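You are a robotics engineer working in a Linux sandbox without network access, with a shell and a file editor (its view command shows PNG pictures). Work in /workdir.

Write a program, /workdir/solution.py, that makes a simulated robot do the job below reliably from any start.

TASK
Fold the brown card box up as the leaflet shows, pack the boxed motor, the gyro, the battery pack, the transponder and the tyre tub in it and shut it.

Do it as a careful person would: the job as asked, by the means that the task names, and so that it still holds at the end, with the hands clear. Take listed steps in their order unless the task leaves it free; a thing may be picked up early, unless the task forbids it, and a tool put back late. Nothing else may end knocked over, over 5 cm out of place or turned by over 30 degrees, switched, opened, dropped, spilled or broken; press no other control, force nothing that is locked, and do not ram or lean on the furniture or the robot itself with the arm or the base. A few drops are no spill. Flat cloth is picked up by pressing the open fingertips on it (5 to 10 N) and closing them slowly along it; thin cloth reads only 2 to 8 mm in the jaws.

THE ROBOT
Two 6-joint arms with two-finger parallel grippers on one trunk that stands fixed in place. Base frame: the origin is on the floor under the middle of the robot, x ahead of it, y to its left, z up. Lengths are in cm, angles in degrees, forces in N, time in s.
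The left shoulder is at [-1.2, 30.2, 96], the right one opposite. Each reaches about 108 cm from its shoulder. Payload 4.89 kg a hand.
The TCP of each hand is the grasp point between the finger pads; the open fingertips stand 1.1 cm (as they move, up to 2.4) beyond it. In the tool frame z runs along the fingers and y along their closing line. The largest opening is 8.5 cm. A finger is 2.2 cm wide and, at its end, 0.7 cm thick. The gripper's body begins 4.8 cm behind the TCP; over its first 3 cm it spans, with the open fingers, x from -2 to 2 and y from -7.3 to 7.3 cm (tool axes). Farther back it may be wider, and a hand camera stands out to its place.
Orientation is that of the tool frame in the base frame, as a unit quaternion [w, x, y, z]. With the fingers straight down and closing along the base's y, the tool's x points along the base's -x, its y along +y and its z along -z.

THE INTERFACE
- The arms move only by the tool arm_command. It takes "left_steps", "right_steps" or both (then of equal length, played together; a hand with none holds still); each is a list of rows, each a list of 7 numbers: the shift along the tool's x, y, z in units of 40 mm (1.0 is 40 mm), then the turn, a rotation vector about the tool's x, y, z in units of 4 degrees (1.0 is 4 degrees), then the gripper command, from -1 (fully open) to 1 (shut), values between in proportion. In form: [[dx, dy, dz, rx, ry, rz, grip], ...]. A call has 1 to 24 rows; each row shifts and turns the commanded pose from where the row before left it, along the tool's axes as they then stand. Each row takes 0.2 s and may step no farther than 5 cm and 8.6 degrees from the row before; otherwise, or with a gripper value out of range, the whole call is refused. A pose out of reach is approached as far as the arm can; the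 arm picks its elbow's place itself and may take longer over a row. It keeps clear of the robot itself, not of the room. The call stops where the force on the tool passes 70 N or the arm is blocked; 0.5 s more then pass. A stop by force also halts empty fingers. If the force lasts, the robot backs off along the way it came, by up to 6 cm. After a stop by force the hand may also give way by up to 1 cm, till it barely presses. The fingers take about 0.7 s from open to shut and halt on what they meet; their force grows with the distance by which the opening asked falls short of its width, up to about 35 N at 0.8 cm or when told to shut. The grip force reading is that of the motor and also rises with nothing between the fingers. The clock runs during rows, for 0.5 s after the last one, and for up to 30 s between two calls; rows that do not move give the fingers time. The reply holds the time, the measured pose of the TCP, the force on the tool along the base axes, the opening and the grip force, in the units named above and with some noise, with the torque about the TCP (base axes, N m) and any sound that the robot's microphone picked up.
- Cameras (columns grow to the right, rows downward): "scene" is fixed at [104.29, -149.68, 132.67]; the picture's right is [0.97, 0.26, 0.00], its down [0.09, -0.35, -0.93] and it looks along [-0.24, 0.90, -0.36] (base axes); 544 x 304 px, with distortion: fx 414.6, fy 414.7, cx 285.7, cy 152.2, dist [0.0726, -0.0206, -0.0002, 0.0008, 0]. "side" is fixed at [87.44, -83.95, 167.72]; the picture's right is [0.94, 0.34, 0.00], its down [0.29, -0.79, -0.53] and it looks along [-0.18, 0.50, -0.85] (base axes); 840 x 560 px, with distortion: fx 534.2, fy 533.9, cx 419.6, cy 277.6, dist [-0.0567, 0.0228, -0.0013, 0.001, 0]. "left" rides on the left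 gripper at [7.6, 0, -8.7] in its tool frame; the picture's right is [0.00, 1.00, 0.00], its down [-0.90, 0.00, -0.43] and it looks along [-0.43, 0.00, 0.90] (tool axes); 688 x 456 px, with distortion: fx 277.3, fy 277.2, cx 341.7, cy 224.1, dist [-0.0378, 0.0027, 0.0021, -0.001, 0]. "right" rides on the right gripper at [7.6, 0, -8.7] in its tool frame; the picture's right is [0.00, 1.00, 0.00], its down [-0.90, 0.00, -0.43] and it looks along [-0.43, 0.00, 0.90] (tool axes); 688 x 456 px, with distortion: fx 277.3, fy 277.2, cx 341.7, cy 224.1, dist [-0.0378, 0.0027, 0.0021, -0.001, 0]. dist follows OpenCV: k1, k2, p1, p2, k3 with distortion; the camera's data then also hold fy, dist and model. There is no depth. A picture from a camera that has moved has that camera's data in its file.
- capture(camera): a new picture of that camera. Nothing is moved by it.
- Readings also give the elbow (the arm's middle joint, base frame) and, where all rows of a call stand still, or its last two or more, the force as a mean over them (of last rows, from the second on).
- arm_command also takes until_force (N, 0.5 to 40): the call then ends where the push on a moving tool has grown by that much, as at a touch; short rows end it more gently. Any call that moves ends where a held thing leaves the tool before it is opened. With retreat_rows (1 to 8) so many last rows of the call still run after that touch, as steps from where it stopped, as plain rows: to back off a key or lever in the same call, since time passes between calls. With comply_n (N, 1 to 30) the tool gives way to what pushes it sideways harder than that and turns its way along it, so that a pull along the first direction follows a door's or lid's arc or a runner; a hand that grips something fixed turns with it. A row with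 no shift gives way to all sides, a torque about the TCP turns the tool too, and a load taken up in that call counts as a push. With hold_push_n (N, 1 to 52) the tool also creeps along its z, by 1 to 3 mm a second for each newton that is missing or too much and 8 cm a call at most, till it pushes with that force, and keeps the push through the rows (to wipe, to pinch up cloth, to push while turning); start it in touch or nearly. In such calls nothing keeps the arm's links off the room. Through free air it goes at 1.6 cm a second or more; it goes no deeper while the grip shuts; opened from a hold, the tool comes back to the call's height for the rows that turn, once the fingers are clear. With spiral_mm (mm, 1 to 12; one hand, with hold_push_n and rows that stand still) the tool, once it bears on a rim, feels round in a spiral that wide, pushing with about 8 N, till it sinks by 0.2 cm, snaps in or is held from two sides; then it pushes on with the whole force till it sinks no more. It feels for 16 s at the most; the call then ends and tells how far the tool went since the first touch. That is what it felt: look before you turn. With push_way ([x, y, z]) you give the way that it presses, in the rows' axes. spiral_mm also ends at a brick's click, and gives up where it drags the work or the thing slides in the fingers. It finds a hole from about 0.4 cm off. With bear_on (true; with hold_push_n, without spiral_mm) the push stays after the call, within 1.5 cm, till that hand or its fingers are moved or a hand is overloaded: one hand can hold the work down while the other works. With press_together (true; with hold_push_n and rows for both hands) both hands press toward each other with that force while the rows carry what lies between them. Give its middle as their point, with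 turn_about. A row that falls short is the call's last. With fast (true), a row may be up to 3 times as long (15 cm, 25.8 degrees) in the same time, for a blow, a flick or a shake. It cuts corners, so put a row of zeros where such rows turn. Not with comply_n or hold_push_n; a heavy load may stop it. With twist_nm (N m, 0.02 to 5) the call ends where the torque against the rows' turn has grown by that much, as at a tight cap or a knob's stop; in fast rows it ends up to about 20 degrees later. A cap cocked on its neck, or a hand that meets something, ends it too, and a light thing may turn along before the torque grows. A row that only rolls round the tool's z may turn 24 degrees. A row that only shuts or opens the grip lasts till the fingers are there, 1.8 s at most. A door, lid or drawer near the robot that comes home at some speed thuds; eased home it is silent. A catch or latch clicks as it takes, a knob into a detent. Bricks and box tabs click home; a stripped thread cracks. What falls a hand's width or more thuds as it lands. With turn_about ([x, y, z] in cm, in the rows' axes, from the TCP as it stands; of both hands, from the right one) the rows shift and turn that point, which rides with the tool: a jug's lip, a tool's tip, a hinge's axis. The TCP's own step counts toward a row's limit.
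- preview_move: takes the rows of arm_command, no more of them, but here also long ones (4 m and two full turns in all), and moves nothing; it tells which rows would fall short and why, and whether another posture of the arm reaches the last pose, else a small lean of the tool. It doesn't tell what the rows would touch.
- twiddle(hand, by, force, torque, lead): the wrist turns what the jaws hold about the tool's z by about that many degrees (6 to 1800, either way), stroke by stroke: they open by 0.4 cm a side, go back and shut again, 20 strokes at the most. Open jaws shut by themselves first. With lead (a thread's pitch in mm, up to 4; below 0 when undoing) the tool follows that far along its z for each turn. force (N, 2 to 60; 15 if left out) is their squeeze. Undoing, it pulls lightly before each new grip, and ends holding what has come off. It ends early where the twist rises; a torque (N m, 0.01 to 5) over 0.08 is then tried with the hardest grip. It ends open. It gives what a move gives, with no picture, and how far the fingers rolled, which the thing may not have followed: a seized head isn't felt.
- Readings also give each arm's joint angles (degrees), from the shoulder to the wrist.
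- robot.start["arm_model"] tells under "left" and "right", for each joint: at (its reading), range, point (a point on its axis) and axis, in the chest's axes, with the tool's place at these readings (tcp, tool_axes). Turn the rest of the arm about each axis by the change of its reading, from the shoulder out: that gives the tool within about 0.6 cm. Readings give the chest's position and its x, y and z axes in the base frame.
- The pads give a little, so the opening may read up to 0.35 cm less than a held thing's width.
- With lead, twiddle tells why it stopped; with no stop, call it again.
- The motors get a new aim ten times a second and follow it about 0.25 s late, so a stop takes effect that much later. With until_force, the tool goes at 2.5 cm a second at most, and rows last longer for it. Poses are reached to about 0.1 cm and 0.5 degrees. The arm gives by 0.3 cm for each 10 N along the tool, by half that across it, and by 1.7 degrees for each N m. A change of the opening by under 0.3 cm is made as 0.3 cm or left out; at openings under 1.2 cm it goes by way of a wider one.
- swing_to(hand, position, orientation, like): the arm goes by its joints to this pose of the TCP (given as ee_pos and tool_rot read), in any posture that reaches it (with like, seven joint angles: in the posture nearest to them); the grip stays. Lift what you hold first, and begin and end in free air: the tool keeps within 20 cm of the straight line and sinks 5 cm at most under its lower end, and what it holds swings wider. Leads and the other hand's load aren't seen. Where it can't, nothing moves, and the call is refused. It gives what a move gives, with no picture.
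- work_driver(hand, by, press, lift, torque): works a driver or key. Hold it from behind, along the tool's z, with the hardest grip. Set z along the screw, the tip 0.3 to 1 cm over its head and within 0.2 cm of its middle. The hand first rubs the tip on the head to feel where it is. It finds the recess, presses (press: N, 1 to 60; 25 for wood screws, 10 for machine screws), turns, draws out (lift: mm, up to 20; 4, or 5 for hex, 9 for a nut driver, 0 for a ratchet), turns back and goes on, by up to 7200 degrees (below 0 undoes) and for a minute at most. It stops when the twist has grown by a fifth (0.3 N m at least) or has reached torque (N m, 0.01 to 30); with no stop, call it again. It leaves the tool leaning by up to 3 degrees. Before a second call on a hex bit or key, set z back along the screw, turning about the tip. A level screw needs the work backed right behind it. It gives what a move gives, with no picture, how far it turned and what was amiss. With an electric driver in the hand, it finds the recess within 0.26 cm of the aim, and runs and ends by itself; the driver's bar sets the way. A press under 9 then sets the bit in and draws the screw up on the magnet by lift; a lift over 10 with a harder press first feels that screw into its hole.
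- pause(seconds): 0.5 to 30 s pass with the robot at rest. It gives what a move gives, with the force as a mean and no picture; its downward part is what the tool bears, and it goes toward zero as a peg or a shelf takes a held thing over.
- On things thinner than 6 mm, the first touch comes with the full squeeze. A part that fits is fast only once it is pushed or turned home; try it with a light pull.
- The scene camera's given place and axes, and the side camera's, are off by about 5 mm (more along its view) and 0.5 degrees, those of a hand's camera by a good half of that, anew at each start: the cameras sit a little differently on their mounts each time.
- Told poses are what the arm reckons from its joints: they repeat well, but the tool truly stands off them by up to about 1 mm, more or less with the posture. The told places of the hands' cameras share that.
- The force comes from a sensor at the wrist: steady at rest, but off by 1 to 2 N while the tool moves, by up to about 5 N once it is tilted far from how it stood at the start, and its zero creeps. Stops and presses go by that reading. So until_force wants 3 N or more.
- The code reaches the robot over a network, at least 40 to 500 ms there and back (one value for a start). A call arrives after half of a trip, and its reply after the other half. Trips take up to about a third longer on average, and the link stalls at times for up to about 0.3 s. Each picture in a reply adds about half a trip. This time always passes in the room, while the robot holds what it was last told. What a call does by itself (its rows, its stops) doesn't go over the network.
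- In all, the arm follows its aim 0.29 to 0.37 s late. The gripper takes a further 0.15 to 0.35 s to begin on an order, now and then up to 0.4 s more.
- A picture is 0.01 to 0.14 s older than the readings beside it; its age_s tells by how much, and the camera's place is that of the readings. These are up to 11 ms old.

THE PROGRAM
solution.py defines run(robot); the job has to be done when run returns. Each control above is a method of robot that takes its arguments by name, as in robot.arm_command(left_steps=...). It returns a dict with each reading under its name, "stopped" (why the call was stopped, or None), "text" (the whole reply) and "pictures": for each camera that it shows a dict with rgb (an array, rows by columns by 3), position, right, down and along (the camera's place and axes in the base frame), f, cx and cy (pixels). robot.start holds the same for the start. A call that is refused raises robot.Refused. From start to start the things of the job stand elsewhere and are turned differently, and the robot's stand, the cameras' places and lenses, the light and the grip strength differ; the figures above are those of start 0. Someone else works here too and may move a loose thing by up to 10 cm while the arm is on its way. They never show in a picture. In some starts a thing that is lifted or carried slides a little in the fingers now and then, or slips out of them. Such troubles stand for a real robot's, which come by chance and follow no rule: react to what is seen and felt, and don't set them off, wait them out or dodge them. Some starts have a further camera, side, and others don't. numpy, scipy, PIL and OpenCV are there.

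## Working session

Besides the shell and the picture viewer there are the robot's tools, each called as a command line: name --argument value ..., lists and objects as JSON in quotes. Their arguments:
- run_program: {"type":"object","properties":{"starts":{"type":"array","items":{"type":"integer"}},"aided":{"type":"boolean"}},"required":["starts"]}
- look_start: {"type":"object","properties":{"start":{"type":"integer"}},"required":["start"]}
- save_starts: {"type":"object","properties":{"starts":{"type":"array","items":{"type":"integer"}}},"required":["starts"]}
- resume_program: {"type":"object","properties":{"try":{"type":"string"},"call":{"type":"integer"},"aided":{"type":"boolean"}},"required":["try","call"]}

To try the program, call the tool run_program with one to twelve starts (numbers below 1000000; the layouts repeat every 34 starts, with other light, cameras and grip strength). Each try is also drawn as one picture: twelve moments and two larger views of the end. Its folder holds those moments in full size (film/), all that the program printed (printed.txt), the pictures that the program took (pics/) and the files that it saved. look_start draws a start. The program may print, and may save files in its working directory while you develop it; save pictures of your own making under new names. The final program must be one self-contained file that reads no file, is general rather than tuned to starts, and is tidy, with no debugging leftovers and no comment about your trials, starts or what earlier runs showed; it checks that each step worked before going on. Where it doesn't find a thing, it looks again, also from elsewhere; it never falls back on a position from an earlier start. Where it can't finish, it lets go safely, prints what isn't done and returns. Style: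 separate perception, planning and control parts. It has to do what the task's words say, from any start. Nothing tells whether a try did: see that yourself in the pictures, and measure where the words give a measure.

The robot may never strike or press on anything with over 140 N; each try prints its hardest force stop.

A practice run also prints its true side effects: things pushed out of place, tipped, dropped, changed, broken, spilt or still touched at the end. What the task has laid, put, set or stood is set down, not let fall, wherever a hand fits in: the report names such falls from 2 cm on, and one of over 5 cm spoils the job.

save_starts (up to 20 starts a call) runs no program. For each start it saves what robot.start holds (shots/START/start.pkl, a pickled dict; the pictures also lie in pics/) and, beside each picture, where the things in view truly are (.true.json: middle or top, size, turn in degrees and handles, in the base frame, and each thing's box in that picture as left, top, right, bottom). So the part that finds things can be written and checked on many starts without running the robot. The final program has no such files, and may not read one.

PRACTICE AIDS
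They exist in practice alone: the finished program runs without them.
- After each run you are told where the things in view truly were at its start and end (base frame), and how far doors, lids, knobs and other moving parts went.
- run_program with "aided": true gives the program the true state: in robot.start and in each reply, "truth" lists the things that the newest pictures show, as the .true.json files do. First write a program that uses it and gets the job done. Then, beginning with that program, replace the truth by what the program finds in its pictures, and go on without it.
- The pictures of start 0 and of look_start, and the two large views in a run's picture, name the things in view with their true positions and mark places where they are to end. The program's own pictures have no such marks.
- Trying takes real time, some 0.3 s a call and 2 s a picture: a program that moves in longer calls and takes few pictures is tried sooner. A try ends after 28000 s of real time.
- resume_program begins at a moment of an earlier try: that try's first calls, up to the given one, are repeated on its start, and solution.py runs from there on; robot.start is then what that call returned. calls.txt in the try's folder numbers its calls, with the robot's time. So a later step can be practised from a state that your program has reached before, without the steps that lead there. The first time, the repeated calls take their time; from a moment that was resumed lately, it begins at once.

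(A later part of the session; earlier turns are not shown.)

```bash
cd /workdir && cat src/e_strokes.py src/f_planning.py
```

```text
# ======================================================================================
# Planning: the strokes that fold the card, in the box's frame
# ======================================================================================

RAMP = 6.0
FREE_HEIGHT = 10.0


def dwell(point):
    """The hand stays at the point till the fingers and the card have followed."""
    return [point] * 4


class Crease:
    """The upright plane across a crease, with coordinates (out from the crease, up from the table)."""

    def __init__(self, name, length):
        self.origin, self.outward, self.length = PANELS[name].hinge * (1, 1, 0), PANELS[name].outward, length

    def face(self, angle, radius):
        """The point of the panel's outer face at this radius."""
        return np.array([radius * cos(angle) + CREASE_HEIGHT * sin(angle),
                         CREASE_HEIGHT * (1 - cos(angle)) + radius * sin(angle)])

    def pad(self, point, lean=RAMP, width=OPEN, finger=1):
        """The end of the outer (1) or inner (-1) finger's pad at a point, with the hand leaning outward."""
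        return fingertip_at(self.origin + point[0] * self.outward + point[1] * Z,
                            -Z * cos(lean) - self.outward * sin(lean), self.outward, width, finger)

    def shut_fingers(self, point, lean):
        """The middle of the shut fingers' end at a point, with their flat side toward the crease."""
        return fingertip_at(self.origin + point[0] * self.outward + point[1] * Z,
                            -Z * cos(lean) - self.outward * sin(lean), np.cross(self.outward, Z), 0.0)

    def lift(self, bite=0.4, to=52.0):
        """The pad, pressed on the edge that lies on the table, takes it up by friction; then it leaves the edge."""
        angles = np.linspace(0, to, 9)[1:]
        return ([self.pad(self.face(angle, self.length - depth)) for angle, depth in zip(angles, [bite] + [0.5] * 7)],
                [self.pad(self.face(angle, self.length + 0.9)) for angle in (to - 10, to / 2)])

    def behind(self, angle, lean=RAMP, width=OPEN, ahead=0.2, overlap=1.4):
        """The pad lies behind the raised panel: at first on its edge, then with its end on the face."""
        if angle >= 90 - lean:
            return self.pad(self.face(angle, self.length - overlap), lean, width)
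        point = self.face(angle, self.length) - overlap * np.array([sin(lean), cos(lean)]) - (ahead, 0)
        return self.pad((point[0], max(point[1], 0.25 + 0.8 * sin(lean))), lean, width)

    def push_over(self, to):
        """The pad pushes the raised panel over and lets it spring back."""
        def behind(angle):
            return self.behind(angle, width=np.interp(angle, (90, 120), (OPEN, 4.0)))

        over = [behind(angle) for angle in np.linspace(10, to, int(to / 8))]
        back = [behind(angle) for angle in np.linspace(to, 60, 6)[1:]]
        clear = self.pad(self.face(55, self.length + 1.0))
        return [self.behind(10, ahead=-0.8), *over, *dwell(over[-1]), *back, clear, clear.shifted(6 * Z)]


def ear_stroke(side, end, to=163.0):
    """One finger backs the side while the other sweeps the ear round and pinches it to the side."""
    sign, way = SIDES[side], ENDS[end]
    reach, height = 3.8, 3.2
    apex = np.array([sign * (SIDE_X + 0.25), way * EAR_Y, height])

    def jaws(angle, off=0.0, wider=0.0):
        half = (180 - angle) / 2
        inside = -sign * X * sin(half) - way * Y * cos(half)
        depth = reach * cos(half) - PAD_HALF_WIDTH - CREASE_HEIGHT * sin(half) - off
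        return fingertip_at(apex + depth * inside, -Z, np.cross(Z, inside),
                            min(OPEN, 2 * reach * sin(half) + CARD * cos(half) + wider))

    start = jaws(0, off=3.4)
    sweep = [jaws(angle) for angle in np.linspace(0, to, 17)]
    back = [jaws(angle) for angle in (135, 110)] + [jaws(90, off=0.6, wider=2.5)]
    return [start.shifted((FREE_HEIGHT - height) * Z), start, *sweep, *dwell(sweep[-1]), *back, back[-1].shifted((FREE_HEIGHT - height) * Z)]


FRONT_CREASE = Crease("front", TOP_Y - WALL_Y + CREASE_HEIGHT)


def roll_over_stroke():
    """One finger stands the front wall up, the other turns the inner wall down over the ears; both pinch it home."""
    wall = TOP_Y - WALL_Y

    def jaws(roll):
        outer = FRONT_CREASE.face(90, wall - np.interp(roll, (90, 165), (1.2, 3.2)))
        crease = (CREASE_HEIGHT + wall) * Y[:2] + (INNER_Y - TOP_Y) * heading(90 + min(roll, 90))[:2]
        span = crease + FRONT_CREASE.face(90 + roll, np.interp(roll, (120, 180), (3.7, 3.2))) - (0, CREASE_HEIGHT) - outer
        return FRONT_CREASE.pad(outer, bearing((-span[0], span[1])), np.linalg.norm(span))

    start = FRONT_CREASE.behind(10, 30, ahead=-2.0)
    stand_up = [FRONT_CREASE.behind(angle, np.interp(angle, (40, 88), (30, 48)), overlap=1.2)
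                for angle in np.linspace(10, 88, 10)]
    deep = [FRONT_CREASE.pad(point, lean, width) for point, lean, width in (
        ((0.35, 2.6), 8, 4.4), ((0.35, 2.3), 0, 4.6), ((0.35, 0.85), 0, 4.6), ((0.15, 0.85), 0, 2.8),
        ((0.15, 0.9), 0, 1.6), ((0.15, 0.9), 0, 1.0))]
    return [start.shifted(7 * Z - 2 * Y), start, *stand_up, *(jaws(roll) for roll in (55, *range(70, 151, 10))),
            *itertools.chain(*map(dwell, deep)), *dwell(deep[-1].opened(0.0))]



BACK_CREASE = Crease("back", FLAP_Y - WALL_Y + CREASE_HEIGHT)


def lid_point(back, lid, radius):
    """The point of the lid's outer face at this radius from its crease, in the plane of the back crease."""
    return (LID_Y - WALL_Y) * heading(back)[:2] + BACK_CREASE.face(back + lid, radius)


def on_lid(back, lid, radius, off=0.0, lean=50.0):
    """The open hand leans back, with the end of its upper finger on the lid."""
    angle = back + lid
    off += FINGER_THICKNESS * max(0.0, sin(angle + lean))
    return BACK_CREASE.pad(lid_point(back, lid, radius) + off * heading(angle - 90)[:2], lean,
                           np.interp(angle, (30, 70), (3.0, OPEN)), finger=-1)


def astride_lid(lid):
    """One finger backs the upright back wall while the other bears on the lid."""
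    behind = BACK_CREASE.face(90, WALL_HEIGHT - 1.1)
    radii = np.linspace(6, 9, 31)
    spans = np.array([lid_point(90, lid, radius) - behind for radius in radii])
    span = [np.interp(OPEN, np.linalg.norm(spans, axis=1), part) for part in spans.T]
    return BACK_CREASE.pad(behind, bearing((-span[0], span[1])))


def lower_lid_stroke(to=55.0):
    start = on_lid(26, 4, 12.8, off=2.0)
    rise = [on_lid(back, 4, 12.6) for back in np.linspace(26, 86, 7)]
    over = [on_lid(90, lid, radius) for lid, radius in ((10, 11.0), (20, 9.2), (30, 7.7), (38, 7.6))]
    return [start.shifted(4 * Y + 6 * Z), start.shifted(2 * Y), start, *rise, *over, astride_lid(46), astride_lid(to)]


def flap_point(back, lid, flap, radius):
    """The point of the flap's outer face at this radius from its crease, in the plane of the back crease."""
    return ((LID_Y - WALL_Y) * heading(back) + (FLAP_Y - LID_Y) * heading(back + lid))[:2] + BACK_CREASE.face(
        back + lid + flap, radius)


def lid_lift_stroke(flap, to=72.0):
    """The fingers take the lid by its flap and lift it, a little taut, so that the back crease gives."""
    def holding(angle, width=0.0):
        slope = angle + flap - 0.2 * angle
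        tip = (FLAP_Y - WALL_Y + min(0.12, angle / 30)) * heading(angle) + 1.8 * heading(slope)
        return fingertip_at(BACK_CREASE.origin + tip[0] * Y + (tip[1] + CREASE_HEIGHT) * Z,
                            -Y * cos(slope) - Z * sin(slope), Y, width)

    rest = sprung_back(to)
    return [holding(0, 4.0).drawn_back(5.0).shifted(4 * Z), holding(0, 4.0).drawn_back(4.0), holding(0, 4.0),
            *dwell(holding(0)), *(holding(angle) for angle in np.linspace(0, to, 8)), holding((to + rest) / 2),
            holding(rest), *dwell(holding(rest, 4.0)), holding(rest, 4.0).drawn_back(6.0)]


def on_flap(lid, flap, radius, lean=15.0, off=0.0):
    """The shut fingers, leaning forward, with their inner edge on the flap's outer face."""
    edge = flap_point(90, lid, flap, radius) + off * heading(lid + flap)[:2]
    return FRONT_CREASE.shut_fingers(np.array([-2 * WALL_Y - edge[0], edge[1]]) + PAD_HALF_WIDTH * heading(-lean)[:2], lean)


def tuck_strokes(lean):
    """The paths of the hand that lowers the lid and, in step, of that which leaves the front wall to tuck the flap in."""
    hold = FRONT_CREASE.shut_fingers((0.1, 5.5), lean)
    ready, tucked = on_flap(66, 42, 3.3, lean, off=0.7), on_flap(77, 100, 2.1, lean)
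    waiting, away = ready.shifted(-3 * Y), tucked.shifted(3 * Z - 5 * Y)
    shares = np.linspace(0.25, 1, 4)
    pairs = [(55, hold), (55, hold.shifted(0.6 * Z)), (55, hold.shifted(Z - 5 * Y)), (55, waiting), (60, waiting),
             (67, waiting), (67, ready)]
    pairs += [(67, on_flap(66, flap, radius, lean)) for flap, radius in zip(np.linspace(53, 103, 6), np.linspace(3.3, 2.8, 6))]
    pairs += [(67 + 12 * share, on_flap(66 + 11 * share, 103 - 3 * share, 2.8 - 0.7 * share, lean)) for share in shares]
    pairs += [(79 + 6 * share, tucked.shifted(-2 * share ** 2 * Y)) for share in shares]
    pairs += [(lid, away) for lid in (85, 88, 94, 94)]
    lid_path = [astride_lid(lid) for lid, _ in pairs] + [astride_lid(92).shifted(0.6 * Y + up * Z) for up in (0.6, 6)]
    return lid_path, [point for _, point in pairs] + [away] * 2


@dataclass(eq=False)
class Step:
    """A step of the leaflet: one hand holds a panel down while the other folds another with the stroke.

    passes are folds that the card goes through on the way, and result those at which it comes to rest.
    With a crease, the panel is first lifted off the table by its edge, under a push of press.
    """
    title: str
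    panel: str
    stroke: list
    passes: list
    result: dict
    held: str = "floor"
    crease: Crease = None
    press: float = 9.0
    wide: float = 0.8
    pace: float = 0.6

    @cached_property
    def path(self):
        if not self.crease:
            return self.stroke
        return [*(self.crease.pad((self.crease.length + self.wide, height)) for height in (FREE_HEIGHT, 0.7)),
                *itertools.chain(*self.crease.lift()), *self.stroke]


def leaflet_steps():
    def edge_fold(title, name, length, to, result, **options):
        crease = Crease(name, length)
        return Step(title, name, crease.push_over(to), [{name: angle} for angle in (0, 90, min(to, 155))], result,
                    crease=crease, **options)

    steps = [edge_fold(f"fold the {side} side up", side, SIDE_EDGE - SIDE_X, 166,
                       {side: 79, **{f"{side} {end} ear": -22 for end in ENDS}}) for side in SIDES]
    for end, side in itertools.product(ENDS, SIDES):
        ear = f"{side} {end} ear"
        steps.append(Step(f"turn the {ear} in", ear, ear_stroke(side, end),
                          [{side: 88, ear: angle} for angle in (0, 90, 130, 163)], {ear: 89}, pace=0.5))
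    steps += [
        edge_fold("crease the top of the front wall", "top", INNER_END - TOP_Y, 156, {"top": 78}, press=6.0),
        Step("lift the front wall", "front", [FRONT_CREASE.pad((FRONT_CREASE.length + out, up)) for out, up in ((2.5, 2.7), (3.5, 10.5))],
             [{"front": 50}], {"front": 22}, crease=FRONT_CREASE, press=10.0, wide=3.0, pace=2.0),
        Step("roll the front wall over the ears", "front", roll_over_stroke(),
             [{"front": 90, "top": top, "inner": inner} for top, inner in ((80, 4), (90, 50))],
             dict.fromkeys(("front", "top", "inner", *SIDES), 90), pace=0.5)]
    steps += [edge_fold(f"fold the {side} wing up", f"{side} wing", WING_EDGE - WING_X, 178, {f"{side} wing": 92}, held="lid")
              for side in SIDES]
    return steps + [
        edge_fold("fold the flap up", "flap", FLAP_END - FLAP_Y, 110, {"flap": 56}, held="lid"),
        Step("raise the lid", "back", lid_lift_stroke(56), [{"back": angle} for angle in (0, 45, 72)],
             {"back": 34, "lid": 4, "flap": 52}, pace=1.2)]


FOLDING = leaflet_steps()
LOCKING = next(step for step in FOLDING if "inner" in step.result)
SHUTTING = Step("shut the box", "lid", lower_lid_stroke(), [], {"back": 90, "lid": 92, "flap": 88}, pace=0.8)
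HOLD_SPOTS = {"floor": list(itertools.product((-5, 0, 5), (-3.5, 0, 3.5))),
              "lid": list(itertools.product((-4, 0, 4), (16, 19, 22)))}
# ======================================================================================
# Planning: which hand does what, and how it gets there
# ======================================================================================

ENOUGH_ROOM = 2.5
LEAST_ROOM = 0.6
HOLD_APPROACH = 9.0


@dataclass
class Sweep:
    """A path of one arm with the space that it takes."""
    hand: str
    path: list
    balls: tuple
    room: float


def sweep_of(room, hand, path, step=2.5, angle=12.0):
    """The sweep of a path, or None if the arm cannot follow it."""
    fine = refined(path, step, angle)
    joints = joints_for(hand, [point.place for point in fine])
    if np.isnan(joints).any() or (len(fine) > 1 and np.abs(np.diff(joints, axis=0)).max() > 60):
        return None
    balls = arm_balls(hand, joints, [point.width for point in fine])
    return Sweep(hand, path, balls, room.clearance(balls).min())


def balls_at(hand, points):
    return arm_balls(hand, joints_for(hand, [point.place for point in points], slack=8.0),
                     [point.width for point in points])


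def joined(*groups):
    """Several groups of balls as one posture."""
    return (np.concatenate([centres.reshape(-1, 3) for centres, _ in groups])[None],
            np.concatenate([np.tile(radii, len(centres)) for centres, radii in groups]))


def thinned(balls, spacing=2.0):
    """The postures that differ from the last kept one by more than spacing."""
    centres, radii = balls
    kept = [centres[0]]
    for posture in centres[1:]:
        if all(np.abs(posture - earlier).max() > spacing for earlier in kept):
            kept.append(posture)
    return np.array(kept), radii + spacing / 4


@cache
def holds_on(panel):
    """Shut fingers standing on spots of the panel and leaning every way, with their spots and what each costs."""
    holds, spots = [], HOLD_SPOTS[panel]
    leans = [(0, way) for way in (0, 45)] + list(itertools.product((18, 32, 45), range(0, 360, 30)))
    for spot, (lean, way), roll in itertools.product(spots, leans, (0, 90, 180, 270)):
        along = -Z * cos(lean) - heading(way) * sin(lean)
        corner = (FINGER_THICKNESS if roll % 180 else PAD_HALF_WIDTH) * sin(lean)
        point = fingertip_at(np.array([*spot, CARD + corner]), along, turn(along, roll) @ heading(way + 90), 0.0)
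        holds.append((point.place, (*spot, 0), lean / (56 if roll % 180 else 90) + 0.04 * np.hypot(*(spot - np.mean(spots, 0)))))
    return [np.array(column) for column in zip(*holds)]


def hold_room(room, hand, places, blocks, work):
    """The clearance of each holding pose, on the card and above it, from all that is about."""
    least = np.full(len(places), -np.inf)
    raised = places.copy()
    raised[:, 2, 3] += HOLD_APPROACH
    low, high = joints_for(hand, places), joints_for(hand, raised)
    fine = np.flatnonzero(np.abs(low - high).max(1) < 40)
    if len(fine):
        balls = arm_balls(hand, low[fine], 0.0)
        least[fine] = np.minimum.reduce([room.clearance(balls), room.clearance(arm_balls(hand, high[fine], 0.0)),
                                         block_clearance(balls, blocks) + 1.0])
        fine = fine[least[fine] > LEAST_ROOM]
    if len(fine):
        least[fine] = np.minimum(least[fine], ball_clearance(arm_balls(hand, low[fine], 0.0), thinned(work.balls)))
    return least


def placed(path, place, rolled=False):
    return [(point.rolled() if rolled else point).moved(place) for point in path]


@dataclass
class Teamwork:
    """The hand that works a step, which way round it does, and where the other holds; all in the box's frame.

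    together holds the paths, by hand, on which both go on afterwards, if any; balls are the space that they take.
    """
    hand: str
    rolled: bool
    hold: Waypoint
    balls: tuple
    together: dict = None


def plan_fold(room, box, step, held=None):
    """Shares a fold out between the hands, or None; held is a (hand, waypoint) that is kept where it leaves room."""
    works = [(sweep_of(room, hand, placed(step.path, box.place, rolled)), rolled) for hand in HANDS for rolled in (False, True)]
    works = sorted((pair for pair in works if pair[0] and pair[0].room > LEAST_ROOM), key=lambda pair: -pair[0].room)
    blocks = [block for folds in step.passes for block in box.folded(folds).blocks(without=(step.held,))]
    places, spots, costs = holds_on(step.held)

    def teamwork(work, rolled, place):
        hold = Waypoint(place, 0.0)
        return Teamwork(work.hand, rolled, hold, joined(work.balls, balls_at(other(work.hand), [hold.moved(box.place)])))

    if held:
        place = np.linalg.inv(box.place) @ held[1].place
        on_panel = np.linalg.norm(spots - carry(place, tip_length(0) * Z), axis=1).min() < 1.8
        for work, rolled in works:
            if on_panel and work.hand != held[0] and ENOUGH_ROOM - 1 < min(
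                    work.room, hold_room(room, held[0], held[1].place[None], blocks, work)[0]):
                return teamwork(work, rolled, place)
    best = (-np.inf, None)
    on_table = room.inside(carry(box.place, spots)) > 2.5
    for work, rolled in works:
        least = hold_room(room, other(work.hand), box.place @ places, blocks, work)
        scores = np.where(on_table & (least > LEAST_ROOM), 2 * np.minimum(least, min(work.room, ENOUGH_ROOM)) - costs, -np.inf)
        if scores.max() > best[0]:
            best = (scores.max(), teamwork(work, rolled, places[scores.argmax()]))
    return best[1]


def plan_shutting(room, box):
    """Shares the shutting out between the hands, or None."""
    best = (LEAST_ROOM, None)
    for lean in (25, 15, 35):
        lid_path, flap_path = tuck_strokes(lean)
        hold = flap_path[0]
        lid_path, flap_path = refined_together([[SHUTTING.path[0], *SHUTTING.path, *lid_path],
                                                [hold.shifted(HOLD_APPROACH * Z), *[hold] * len(SHUTTING.path), *flap_path]], 3, 12)
        for hand, rolled, turned in itertools.product(HANDS, (False, True), (False, True)):
            first = sweep_of(room, hand, placed(lid_path, box.place, rolled), 9, 30)
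            second = first and sweep_of(room, other(hand), placed(flap_path, box.place, turned), 9, 30)
            if second:
                apart = min(ball_clearance((one[None], first.balls[1]), (two[None], second.balls[1]))[0]
                            for one, two in zip(first.balls[0], second.balls[0]))
                score = min(first.room, second.room, apart, ENOUGH_ROOM) - abs(lean - 25) / 30
                if score > best[0]:
                    paths = [placed(path, np.eye(4), way) for path, way in zip(tuck_strokes(lean), (rolled, turned))]
                    best = (score, Teamwork(hand, rolled, paths[1][0], joined(first.balls, second.balls),
                                            dict(zip((hand, other(hand)), paths))))
    return best[1]


def plan_step(room, box, step, held=None):
    return plan_shutting(room, box) if step is SHUTTING else plan_fold(room, box, step, held)


def plan_travel(room, hand, start, goal, blocks, other_balls=None):
    """A path through free air from one waypoint to another, or None."""
    ends = joints_for(hand, [start.place, goal.place], slack=8.0)
    if np.isnan(ends).any():
        return None
    widths, blocks = (start.width, goal.width), [*blocks, room.slab()]

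    def free_room(joints):
        least = np.inf
        for width in set(widths):
            balls = arm_balls(hand, joints, width)
            least = np.minimum(least, np.minimum(room.clearance(balls), block_clearance(balls, blocks)))
            if other_balls:
                least = np.minimum(least, ball_clearance(balls, other_balls))
        return least

    def leg(first, last):
        return np.linspace(first, last, 2 + int((np.abs(last - first) * (1, 1, 1, 0.5, 0.5, 0.3)).max() / 1.5))

    at_ends = free_room(ends) - 0.15

    def is_free(joints):
        away = np.abs(joints[:, None] - ends).max(2)
        return (free_room(joints) >= np.minimum(ENOUGH_ROOM, (at_ends + 0.04 * away).min(1))).all()

    def routes():
        yield []
        for rise in (6, 12, 20, 30):
            tops = joints_for(hand, [shifted(point.place, rise * Z) for point in (start, goal)])
            yield from ([tops[0]], [tops[1]], list(tops))
        random = np.random.default_rng(0)
        for spread in np.repeat((12, 25, 40), 60):
            detours = ends + (0, -spread / 2, 0, 0, 0, 0) + random.normal(size=(2, 6)) * spread * (1, 0.7, 0.7, 1, 0.7, 1)
            detours = np.clip(detours, JOINT_LOW + 3, JOINT_HIGH - 8)
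            yield from ([detours.mean(0)], list(detours))

    for between in routes():
        stops = [ends[0], *between, ends[1]]
        if np.isnan(stops).any() or (between and free_room(np.array(between)).min() < ENOUGH_ROOM):
            continue
        joints = np.concatenate([leg(first, last) for first, last in zip(stops, stops[1:])])
        places = arm_chain(hand, joints)[-1]
        if not np.isnan(joints_for(hand, places, slack=8.0)).any() and is_free(joints):
            path = [start]
            for place in places[:-1]:
                length, turned = gap(path[-1].place, place)
                if length > 2.4 or turned > 4.5:
                    path.append(Waypoint(place, goal.width))
            return path[1:] + [goal]
    return None


def rest_places(room, hand, start, work):
    """Poses for a hand that is not needed, clear of the other's work, the best first."""
    joints = np.array([(swivel, lift, elbow, lift + elbow, 90, 0) for swivel in range(-70, 60, 10) for lift, elbow in (
        (-25, 120), (-15, 105), (0, 90), (-25, 105), (-35, 125), (-30, 95), (-15, 80), (-40, 110))], float)
    balls, places = arm_balls(hand, joints, OPEN), arm_chain(hand, joints)[-1]
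    least = np.minimum(3 * room.clearance(balls), ball_clearance(balls, thinned(work, 4.0)))
    order = np.argsort(np.linalg.norm(places[:, :3, 3] - start.place[:3, 3], axis=1) / 8 - np.minimum(least, 15))
    return [Waypoint(places[index], start.width) for index in order if least[index] > ENOUGH_ROOM][:6]


def view_places(room, hand, start, target, distance, blocks, wide=None, unlike=()):
    """Poses from which the hand's camera sees the target past its fingers, with their costs, the best first.

    wide is the direction that the long side of the picture should have, if any; unlike holds poses to keep away from.
    """
    leans = [(0, 0), *itertools.product((15, 30, 45, 58), range(0, 360, 30))]
    places, costs = [], []
    for (lean, way), roll in itertools.product(leans, range(0, 360, 30)):
        sight = -Z * cos(lean) - heading(way) * sin(lean)
        rotation = frame(sight, heading(roll)) @ turn(Y, CLEAR_SIGHT)
        places.append(pose(target - distance * sight - rotation @ CAMERA_PLACE, rotation))
        costs.append(lean / 20 + (0 if wide is None else 4 * (1 - np.dot(wide, rotation[:, 1]) ** 2)))
    joints = joints_for(hand, places, slack=-4.0)
    fine = np.flatnonzero(np.isfinite(joints[:, 0]))
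    if not len(fine):
        return []
    balls = arm_balls(hand, joints[fine], OPEN)
    fine = fine[np.minimum(room.clearance(balls), block_clearance(balls, blocks)) > 2 * ENOUGH_ROOM]
    views = [(costs[index] + gap(start.place, places[index])[1] / 150
              + sum(max(0.0, 100 - gap(place, places[index])[1]) / 25 for place in unlike),
              Waypoint(places[index], start.width)) for index in fine]
    return sorted(views, key=lambda view: view[0])


def sight_balls(view, target):
    """Balls that cover what a camera at this pose needs free to see the target."""
    eye = carry(view.place, CAMERA_PLACE)
    return np.linspace(eye, target, 6)[None], np.linspace(4, 14, 6)
```

```bash
cd /workdir && cat src/f_planning_places.py src/g_control.py
```

```text
# ======================================================================================
# Planning: where the box and the parts go
# ======================================================================================

PART_REACH = 3.0
SLOTS = [(-4.4, 3.0), (4.4, 3.0), (-4.4, -2.4), (4.4, -2.4)]
ROUND_SLOT = (0.0, 1.0)


def clear_of_fixtures(room, box, places):
    """For each place, how far the card would keep from the leaflet and the wall."""
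    rim = box.at(np.eye(4)).rim()[::2]
    return block_clearance((rim @ np.swapaxes(places[:, :3, :3], 1, 2) + places[:, None, :3, 3], 0.0), room.fixtures())


def lies_safely(room, places):
    """For each place, whether the box's floor and lid would lie well on the table."""
    return np.min([room.inside(places[:, :3] @ (0, y, 0, 1)) for y in (-WALL_Y, LID_Y, (LID_Y + FLAP_Y) / 2)], 0) > 4.0


def ease_of(room, places, path):
    """For each place of the box, how much room and joint travel the better hand has left along the path."""
    keys = path[::max(1, len(path) // 9)] + path[-1:]
    best = np.full(len(places), -np.inf)
    for hand, rolled in itertools.product(HANDS, (False, True)):
        poses = places[:, None] @ np.array([point.place for point in placed(keys, np.eye(4), rolled)])
        joints = joints_for(hand, poses.reshape(-1, 4, 4)).reshape(len(places), len(keys), 6)
        fine = np.flatnonzero(np.isfinite(joints).all((1, 2)) & (np.ptp(joints[..., 5], axis=1) < 200) & (best < 5))
        if len(fine):
            balls = arm_balls(hand, joints[fine].reshape(-1, 6), np.tile([point.width for point in keys], len(fine)))
            travel = np.minimum(joints[fine] - JOINT_LOW, JOINT_HIGH - joints[fine]).min((1, 2))
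            best[fine] = np.maximum(best[fine], np.minimum(room.clearance(balls).reshape(len(fine), -1).min(1), travel / 4))
    return best


def plan_steps(room, box, steps):
    """The space that the hands take for all the steps, or None if one of them cannot be done here."""
    taken = []
    for step in steps:
        team = plan_step(room, box, step)
        if team is None:
            return None
        taken.append(team.balls)
        box = box.folded(step.result)
    return joined(*taken)


def plan_place(room, box, steps):
    """A place for the box with room for the steps, not far from where it is, and the space that they take; or None."""
    facing = bearing(box.place[:3, 0]) - bearing(room.table[:3, 0])
    grid = np.array(list(itertools.product(np.arange(14.0, 84, 2), np.arange(6.0, 28, 1.5), facing + np.arange(-65, 66, 5))))
    places = np.array([box.place, *(moved_on_table(room.table, change) for change in grid)])
    costs = np.r_[-1.0, (np.linalg.norm(places[1:, :3, 3] - box.place[:3, 3], axis=1) + np.abs(grid[:, 2] - facing) / 2) / 25]
    places, costs = (column[lies_safely(room, places)] for column in (places, costs))
    ease = np.minimum(clear_of_fixtures(room, box, places), 5.0)
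    for path in [step.path for step in steps[::-1]] + (list(tuck_strokes(25)) if SHUTTING in steps else []):
        places, costs, ease = (column[ease > LEAST_ROOM + 0.4] for column in (places, costs, ease))
        ease = np.minimum(ease, ease_of(room, places, path))
    tried = []
    for place in (places[index] for index in np.argsort(costs - ease) if ease[index] > LEAST_ROOM + 0.4):
        if len(tried) < 12 and all(max(np.divide(gap(place, earlier), (3, 7))) > 1 for earlier in tried):
            tried.append(place)
            taken = plan_steps(room, box.at(place), steps)
            if taken:
                return place, taken
    return None


def is_locked(box):
    return box.folds.get("inner", 0) > 45


def finger_turn(start, end):
    """Card that is slid by pressing on it lags behind the fingers, so they turn farther than it should."""
    return np.clip(2.2 * turn_between(start, end)[2], -50, 50)


def plan_route(room, box, goal):
    """Places along which the box slides to the goal, drawn away from the leaflet on the way if need be.

    Card that is slid by pressing on it turns only while it moves, so it goes to and fro if the way is short.
    """
    along, back = room.table[:3, :2].T
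    missing = abs(finger_turn(box.place, goal)) / 1.5 - gap(box.place, goal)[0]
    strokes = 0 if is_locked(box) else int(max(0.0, missing) / 10 + 0.8)
    shares = np.linspace(0, 1, 4 * max(strokes, 2) + 1)
    sway = np.copysign(3.0, (goal - box.place)[:3, 3] @ along) * sin(360 * strokes * shares)
    routes = [np.array([shifted(blend(box.place, goal, share), aside * along - detour * sin(180 * share ** 0.6) * back)
                        for share, aside in zip(shares, sway)]) for detour in (0, 3, 6)]
    return max(routes, key=lambda route: min(clear_of_fixtures(room, box, route[1:]).min(), 1.0)
               - 9 * (not lies_safely(room, route[1:]).all()))


def slide_paths(box, route):
    """Paths of a hand that takes the box along the route: by its front wall, or else by pressing on its floor."""
    if is_locked(box):
        grip = FRONT_CREASE.pad((0.15, 2.8), 0, 1.0).opened(3.0)
        return [[(grip.rolled() if rolled else grip).moved(place) for place in route] for rolled in (False, True)]
    angles = np.linspace(-0.5, 0.5, len(route)) * finger_turn(route[0], route[-1])
    return [[fingertip_at(place[:3, 3] + CARD * Z, -Z, turn(Z, start + angle) @ box.place[:3, 0], OPEN)
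             for place, angle in zip(route, angles)] for start in range(0, 360, 180 if box.folds else 45)]


def plan_slide(room, box, route):
    """The sweep of the hand that slides the box, from above its start to above its end, or None."""
    sweeps = [sweep_of(room, hand, [path[0].shifted(HOLD_APPROACH * Z), *path, path[-1].shifted(HOLD_APPROACH * Z)])
              for path in slide_paths(box, route) for hand in HANDS]
    return max((sweep for sweep in sweeps if sweep and sweep.room > LEAST_ROOM), key=lambda sweep: sweep.room, default=None)


def card_balls(box, places):
    """Balls that cover the card at these places."""
    dots = box.at(np.eye(4)).dots()
    return np.array([carry(place, dots) for place in places]), np.full(len(dots), 1.5)


def room_around(points, taken):
    """How far a part at each of the points would keep from the space taken."""
    points, (centres, radii) = np.reshape(points, (-1, 1, 3)) + Z, joined(taken)
    low = centres[0, :, 2] - radii < points[..., 2].max() + 8
    return ball_clearance((points, np.array([PART_REACH])), (centres[:, low], radii[low]))


def parking_places(room, start, taken, others):
    """Free places on the table, with their costs, where a hand can take a part from straight above."""
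    spots = carry(room.table, list(itertools.product(np.arange(5.0, 96, 2), np.arange(5.0, 46, 2), [0])))
    free = np.minimum(room_around(spots, taken), block_clearance((spots[:, None], PART_REACH), room.fixtures()))
    for place in others:
        free = np.minimum(free, np.linalg.norm(spots - place[:3, 3], axis=1) - 2 * PART_REACH)
    upright = np.array([pose(spot) for spot in spots])
    ease = np.min([ease_of(room, upright, [fingertip_at(up * Z, -Z, closing, 5.0) for up in (0.5, 9)]) for closing in (X, Y)], 0)
    costs = np.linalg.norm(spots - start[:3, 3], axis=1) / 25 - np.minimum(free, 5.0) - 0.3 * np.minimum(ease, 3.0)
    picked = []
    for index in np.argsort(costs):
        if free[index] > 1.5 and ease[index] > LEAST_ROOM and len(picked) < 8 and all(
                np.linalg.norm(spots[index] - spots[earlier]) > 4 for earlier in picked):
            picked.append(index)
    return [(costs[index] + abs(angle) / 200, pose(spots[index], turn(Z, angle) @ start[:3, :3]))
            for index in picked for angle in range(-135, 181, 45)]


def slot_places(box, part):
    """The places in the box for a part, with their costs."""
    if part.is_round:
        return [(0.0, box.place @ pose((*ROUND_SLOT, CARD), turn(Z, angle))) for angle in range(0, 360, 30)]
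    return [(0.0, box.place @ pose((*slot, CARD), turn(Z, angle))) for slot in SLOTS for angle in (90, 270)]


def grasps_on(part):
    """The ways to hold a part, in its frame, with their costs."""
    grasps = []
    for angle, lean in itertools.product(range(0, 360, 30 if part.is_round else 90), (0, 15, -15, 30, -30, 44, -44, 56, -56)):
        ahead, width = heading(angle + 90), part.size[1 if angle % 180 else 0]
        tip = (0.5 + PAD_HALF_WIDTH * abs(sin(lean))) * Z + 0.8 * sin(lean) * ahead
        grasps.append((abs(lean) / 30 + (width > part.size[1]), fingertip_at(tip, ahead * sin(lean) - Z * cos(lean), heading(angle), width)))
    return grasps


@dataclass
class Transfer:
    """A hand's grasp on a part, in the part's frame, and how it takes the part from start to goal."""
    part: Part
    hand: str
    grasp: Waypoint
    spare: float
    start: np.ndarray
    goal: np.ndarray
    height: float = 0.0

    def approach(self):
        around = self.grasp.moved(self.start).opened(self.grasp.width + self.spare)
        return [around.drawn_back(4.0).shifted(5 * Z), around.drawn_back(1.0).shifted(2.5 * Z), around]

    def carriage(self):
        ends = [self.grasp.moved(place) for place in (self.start, self.goal)]
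        return [ends[0], *(end.shifted(self.height * Z) for end in ends), ends[1]]

    def retreat(self):
        loose = self.grasp.moved(self.goal).opened(self.grasp.width + 0.9)
        return [loose, loose.shifted(HOLD_APPROACH * Z)]


def plan_transfer(room, part, start, goals, blocks):
    """The cheapest way to take the part from start to one of the goals, which come with costs; or None."""
    def is_clear(hand, path, loaded=None):
        sweep = sweep_of(room, hand, path, 2.0)
        if not sweep or sweep.room < LEAST_ROOM or block_clearance(sweep.balls, blocks).min() < -0.3:
            return False
        if loaded is None:
            return True
        corners = carry(np.linalg.inv(loaded.place), part.corners)
        high = np.array([carry(point.place, corners) for point in refined(path[1:3], 1.0, 12)])
        return block_clearance((high, 0.0), blocks + room.fixtures()).min() > 1.8

    takes = []
    for hand, (cost, grasp) in itertools.product(HANDS, grasps_on(part)):
        for spare in (2.6, 1.4):
            if is_clear(hand, Transfer(part, hand, grasp, spare, start, None).approach()):
                takes.append((cost - spare / 2, hand, grasp, spare))
                break
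    footprint = np.concatenate([part.corners, part.corners / 2]) + 0.8 * Z
    goals = [(cost, goal) for cost, goal in goals if block_clearance((carry(goal, footprint)[None], 0.0), blocks)[0] > 0.1]
    choices = [(cost + more + gap(start, goal)[1] / 300, Transfer(part, hand, grasp, spare, start, goal))
               for cost, hand, grasp, spare in takes for more, goal in goals]
    for _, transfer in sorted(choices, key=lambda choice: choice[0])[:1500]:
        if is_clear(transfer.hand, transfer.retreat()):
            for height in (5.0, 8.5, 13.0, 18.0, 23.0):
                transfer.height = height
                if is_clear(transfer.hand, transfer.carriage(), transfer.grasp):
                    return transfer
    return None
# ======================================================================================
# Control
# ======================================================================================

MOST_ROWS = 24
HOLD_FORCE, SLIDE_FORCE = 30.0, 15.0
STIFFNESS = 23.0
NARROWEST_PART = 1.4


class Arms:
    """Moves the arms along waypoints and keeps track of what they were told."""

    def __init__(self, robot):
        self.robot = robot
        self.readings = dict(robot.start)
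        self.aim = {hand: Waypoint(self.place(hand), min(OPEN, self.width(hand))) for hand in HANDS}

    def place(self, hand):
        w, x, y, z = self.readings[f"{hand}_tool_rot"]
        return pose(self.readings[f"{hand}_ee_pos"], Rotation.from_quat([x, y, z, w]).as_matrix())

    def width(self, hand):
        return self.readings[f"{hand}_width"]

    def force(self, hand):
        return np.array(self.readings[f"{hand}_force"], float)

    def balls(self, hand):
        angles = self.readings[f"{hand}_joint angles"]
        return arm_balls(hand, np.array([[*angles[:2], *angles[3:]]], float), self.aim[hand].width)

    def look(self, camera):
        reply = self.robot.capture(camera=camera)
        self.readings.update(reply)
        return reply["pictures"][camera]

    @staticmethod
    def row(start, end):
        shift = start.place[:3, :3].T @ (end.place[:3, 3] - start.place[:3, 3]) / 4
        return [*map(float, shift), *map(float, turn_between(start.place, end.place) / 4),
                float(np.clip(1 - 2 * end.width / OPEN, -1, 1))]

    def move(self, paths, step=4.5, angle=8.0, wait=0, until=None):
        """The hands follow their paths in step, then wait so many rows; with until, returns whether they met something."""
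        options = {"until_force": until} if until else {}
        paths = {hand: [*path, *path[-1:] * wait] for hand, path in paths.items()}
        while all(paths.values()):
            paths = dict(zip(paths, refined_together([[self.aim[hand], *path] for hand, path in paths.items()], step, angle)))
            rows = {f"{hand}_steps": [self.row(*leg) for leg in zip(path, path[1:MOST_ROWS + 1])] for hand, path in paths.items()}
            reply = self.robot.arm_command(**rows, **options)
            self.readings.update(reply)
            stopped, short = reply["stopped"] or "", "out of reach" in reply["text"]
            last = min([len(*list(rows.values())[:1]), *map(int, re.findall(r"row (\d+)", stopped)[:1])])
            for hand, path in paths.items():
                self.aim[hand] = Waypoint(self.place(hand), path[last].width) if stopped or short else path[last]
            if stopped and len(paths) == 1:
                self.take_up_aim(other(*paths))
            if until and stopped and "left the tool" not in stopped:
                return True
            if short or (stopped and "left the tool" not in stopped):
                raise Trouble(stopped or "a pose was out of reach")
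            paths = {hand: path[last + (not stopped):] for hand, path in paths.items()}
        return False

    def follow(self, hand, path, **options):
        return self.move({hand: path}, **options)

    def take_up_aim(self, hand):
        """A stop makes both hands forget their aims; this gives the bystander its aim and its push back."""
        aim, self.aim[hand] = self.aim[hand], Waypoint(self.place(hand), self.aim[hand].width)
        if gap(aim.place, self.place(hand))[0] > 0.25:
            self.follow(hand, [aim], step=0.6, wait=1)

    def settle(self, hand):
        """In free air: takes out what the hand stands off its aim, and returns the force that it reads."""
        aim = self.aim[hand]
        self.aim[hand] = Waypoint(self.place(hand), aim.width)
        self.follow(hand, [aim], wait=2)
        return self.force(hand)

    def grip(self, hand, width, wait=3):
        self.follow(hand, [self.aim[hand].opened(width)], wait=wait)

    def press(self, hand, way, force, unloaded, most=1.8):
        """Moves the aim along way till the hand pushes with this force."""
        moved = 0.0
        for _ in range(5):
            missing = force + np.dot(self.force(hand) - unloaded, way)
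            if abs(missing) < 0.08 * force + 1:
                return True
            further = min(missing / STIFFNESS, most - moved)
            moved += further
            self.follow(hand, [self.aim[hand].shifted(further * way)], step=0.3, wait=3)
        return False


class Hands:
    """Brings the hands to their work without touching anything on the way."""

    def __init__(self, arms, room):
        self.arms, self.room = arms, room
        self.hold = None

    def try_travel(self, hand, goal, blocks):
        self.arms.aim[hand] = Waypoint(self.arms.place(hand), self.arms.aim[hand].width)
        path = plan_travel(self.room, hand, self.arms.aim[hand], goal, blocks, self.arms.balls(other(hand)))
        if path:
            self.arms.follow(hand, path, wait=2)
        return path is not None

    def make_way(self, hand, work, blocks):
        """Takes a hand that is not needed out of the space that the other will work in, if it can."""
        if self.hold and self.hold[0] == hand:
            self.let_go()
        return any(self.try_travel(hand, place, blocks) for place in rest_places(self.room, hand, self.arms.aim[hand], work))

    def reach(self, hand, path, blocks, keep_free=None):
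        """Brings the hand to the start of a path, with the other arm out of the way; returns whether it could."""
        if self.hold and self.hold[0] == hand:
            self.let_go()
        work = balls_at(hand, refined(path, 2.5, 12))
        if keep_free:
            work = joined(work, keep_free)
        if ball_clearance(self.arms.balls(other(hand)), work).min() < ENOUGH_ROOM:
            if not self.make_way(other(hand), work, blocks):
                return False
        if self.try_travel(hand, path[0], blocks):
            return True
        way = [self.arms.aim[hand], *(plan_travel(self.room, hand, self.arms.aim[hand], path[0], blocks) or [])]
        return (len(way) > 1 and self.make_way(other(hand), joined(work, balls_at(hand, way)), blocks)
                and self.try_travel(hand, path[0], blocks))

    def go_to_view(self, target, distance, blocks, hands=HANDS, wide=None, unlike=()):
        """Takes a camera to where it sees the target, from another side than the unlike views; returns its hand."""
        self.let_go()
        choices = []
        for hand in hands:
            bystander = self.arms.balls(other(hand))
            for cost, view in view_places(self.room, hand, self.arms.aim[hand], target, distance, blocks, wide, unlike)[:4]:
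                choices.append((cost + (ball_clearance(bystander, sight_balls(view, target))[0] < ENOUGH_ROOM), hand, view))
        for _, hand, view in sorted(choices, key=lambda choice: choice[0]):
            if self.reach(hand, [view], blocks, sight_balls(view, target)):
                return hand
        return None

    def bring(self, hand, path, blocks):
        if not self.reach(hand, path, blocks):
            raise Trouble(f"the {hand} arm has no free way")

    def bear_down(self, hand, point, force):
        """Comes down from above the point and presses on it."""
        self.arms.follow(hand, [point.shifted(0.8 * Z)], step=2.5, wait=2)
        unloaded = self.arms.settle(hand)
        self.arms.follow(hand, [point.shifted(-0.6 * force / STIFFNESS * Z)], step=0.4, wait=3)
        if not self.arms.press(hand, -Z, force, unloaded):
            raise Trouble(f"the {hand} hand does not bear on the card")

    def holds(self, hand, point):
        return self.hold is not None and self.hold[0] == hand and max(gap(self.hold[1].place, point.place)) < 0.1

    def take_hold(self, hand, point):
        self.hold = (hand, point)
        self.bear_down(hand, point, HOLD_FORCE)

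    def let_go(self):
        if self.hold:
            (hand, point), self.hold = self.hold, None
            self.arms.follow(hand, [point.shifted(0.5 * Z)], step=0.5)
            self.arms.follow(hand, [point.shifted(HOLD_APPROACH * Z)], step=2.5)

    def lift_edge(self, hand, crease, place, rolled, press):
        """Feels for the flat panel's edge and lifts it; returns the box's place as the edge was felt."""
        def go(points, **options):
            self.arms.follow(hand, placed(points, place, rolled), **options)

        def pushed():
            return np.dot(self.arms.force(hand) - unloaded, outward)

        outward, edge = place[:3, :3] @ crease.outward, crease.pad((crease.length, 0))
        inside = self.room.inside(carry(place, crease.origin + crease.length * crease.outward))
        height = np.interp(inside, (-1.3, -0.9, 0.9, 1.3), (-0.2, 0.1, 0.1, -0.04))
        go([crease.pad((crease.length + 0.8, 0.7))], step=1.0, wait=2)
        unloaded = self.arms.settle(hand)
        go([crease.pad((crease.length + 0.5, height))], step=0.3, wait=3)
        height += max(0.0, (self.arms.force(hand) - unloaded)[2] - 2) / 30
        go([crease.pad((crease.length - 0.1, height))], step=0.15, wait=3)
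        if not self.arms.press(hand, -outward, press, unloaded, most=1.0):
            raise Trouble("the finger does not meet the card's edge")
        felt = np.dot((self.arms.aim[hand].place - edge.moved(place).place)[:3, 3], outward) + pushed() / STIFFNESS
        place = shifted(place, felt * outward)
        rise, leave = crease.lift(press / STIFFNESS)
        go(rise, step=0.3, wait=2)
        lifted = pushed() > 0.35 * press
        go(leave, step=1.0)
        if not lifted:
            raise Trouble("the edge slipped off the finger")
        return place

    def take_part(self, transfer):
        hand, arms = transfer.hand, self.arms
        if arms.follow(hand, transfer.approach(), step=1.0, wait=1, until=7):
            raise Trouble(f"the fingers met something beside the {transfer.part.name}")
        arms.grip(hand, 0.0, wait=4)
        if not NARROWEST_PART < arms.width(hand) < transfer.grasp.width + 0.8:
            raise Trouble(f"the fingers did not close on the {transfer.part.name}")

    def carry_part(self, hand, path):
        self.arms.follow(hand, [point.opened(0.0) for point in path], step=2.0, angle=6, wait=2)
        if self.arms.width(hand) < NARROWEST_PART:
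            raise Trouble("the part slipped out of the fingers")

    def set_down(self, hand, point):
        """Lowers the part till it stands and lets go, unless it meets something well above the point."""
        arms, point = self.arms, point.opened(0.0)
        if not arms.follow(hand, [point.shifted(0.9 * Z)], step=1.0, wait=2, until=6):
            arms.follow(hand, [point.shifted(-0.7 * Z)], step=0.15, wait=1, until=4)
        if (arms.place(hand) - point.place)[2, 3] > 1.4:
            raise Trouble("the part's place is not free")
        arms.grip(hand, arms.width(hand) + 1.1)
        arms.follow(hand, [arms.aim[hand].shifted(HOLD_APPROACH * Z)], step=1.5, wait=2)

    def withdraw(self):
        """Lets go of the card, and lifts both hands clear of the table."""
        for hand in sorted(HANDS, key=lambda hand: bool(self.hold) and hand == self.hold[0]):
            if self.hold and hand == self.hold[0]:
                self.let_go()
                continue
            width = self.arms.width(hand)
            if width > self.arms.aim[hand].width + 0.15:
                self.arms.grip(hand, min(OPEN, width + 1.5))
            start = self.arms.aim[hand]
            rise = self.room.top + 1.5 * FREE_HEIGHT - start.place[2, 3]
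            for by in (rise, rise / 2) if rise > 0 else ():
                path = [start.drawn_back(min(by, 2.0)), start.drawn_back(min(by, 2.0)).shifted(by * Z)]
                sweep = sweep_of(self.room, hand, path)
                if sweep and sweep.room > 0:
                    self.arms.follow(hand, path, step=1.5)
                    break
```

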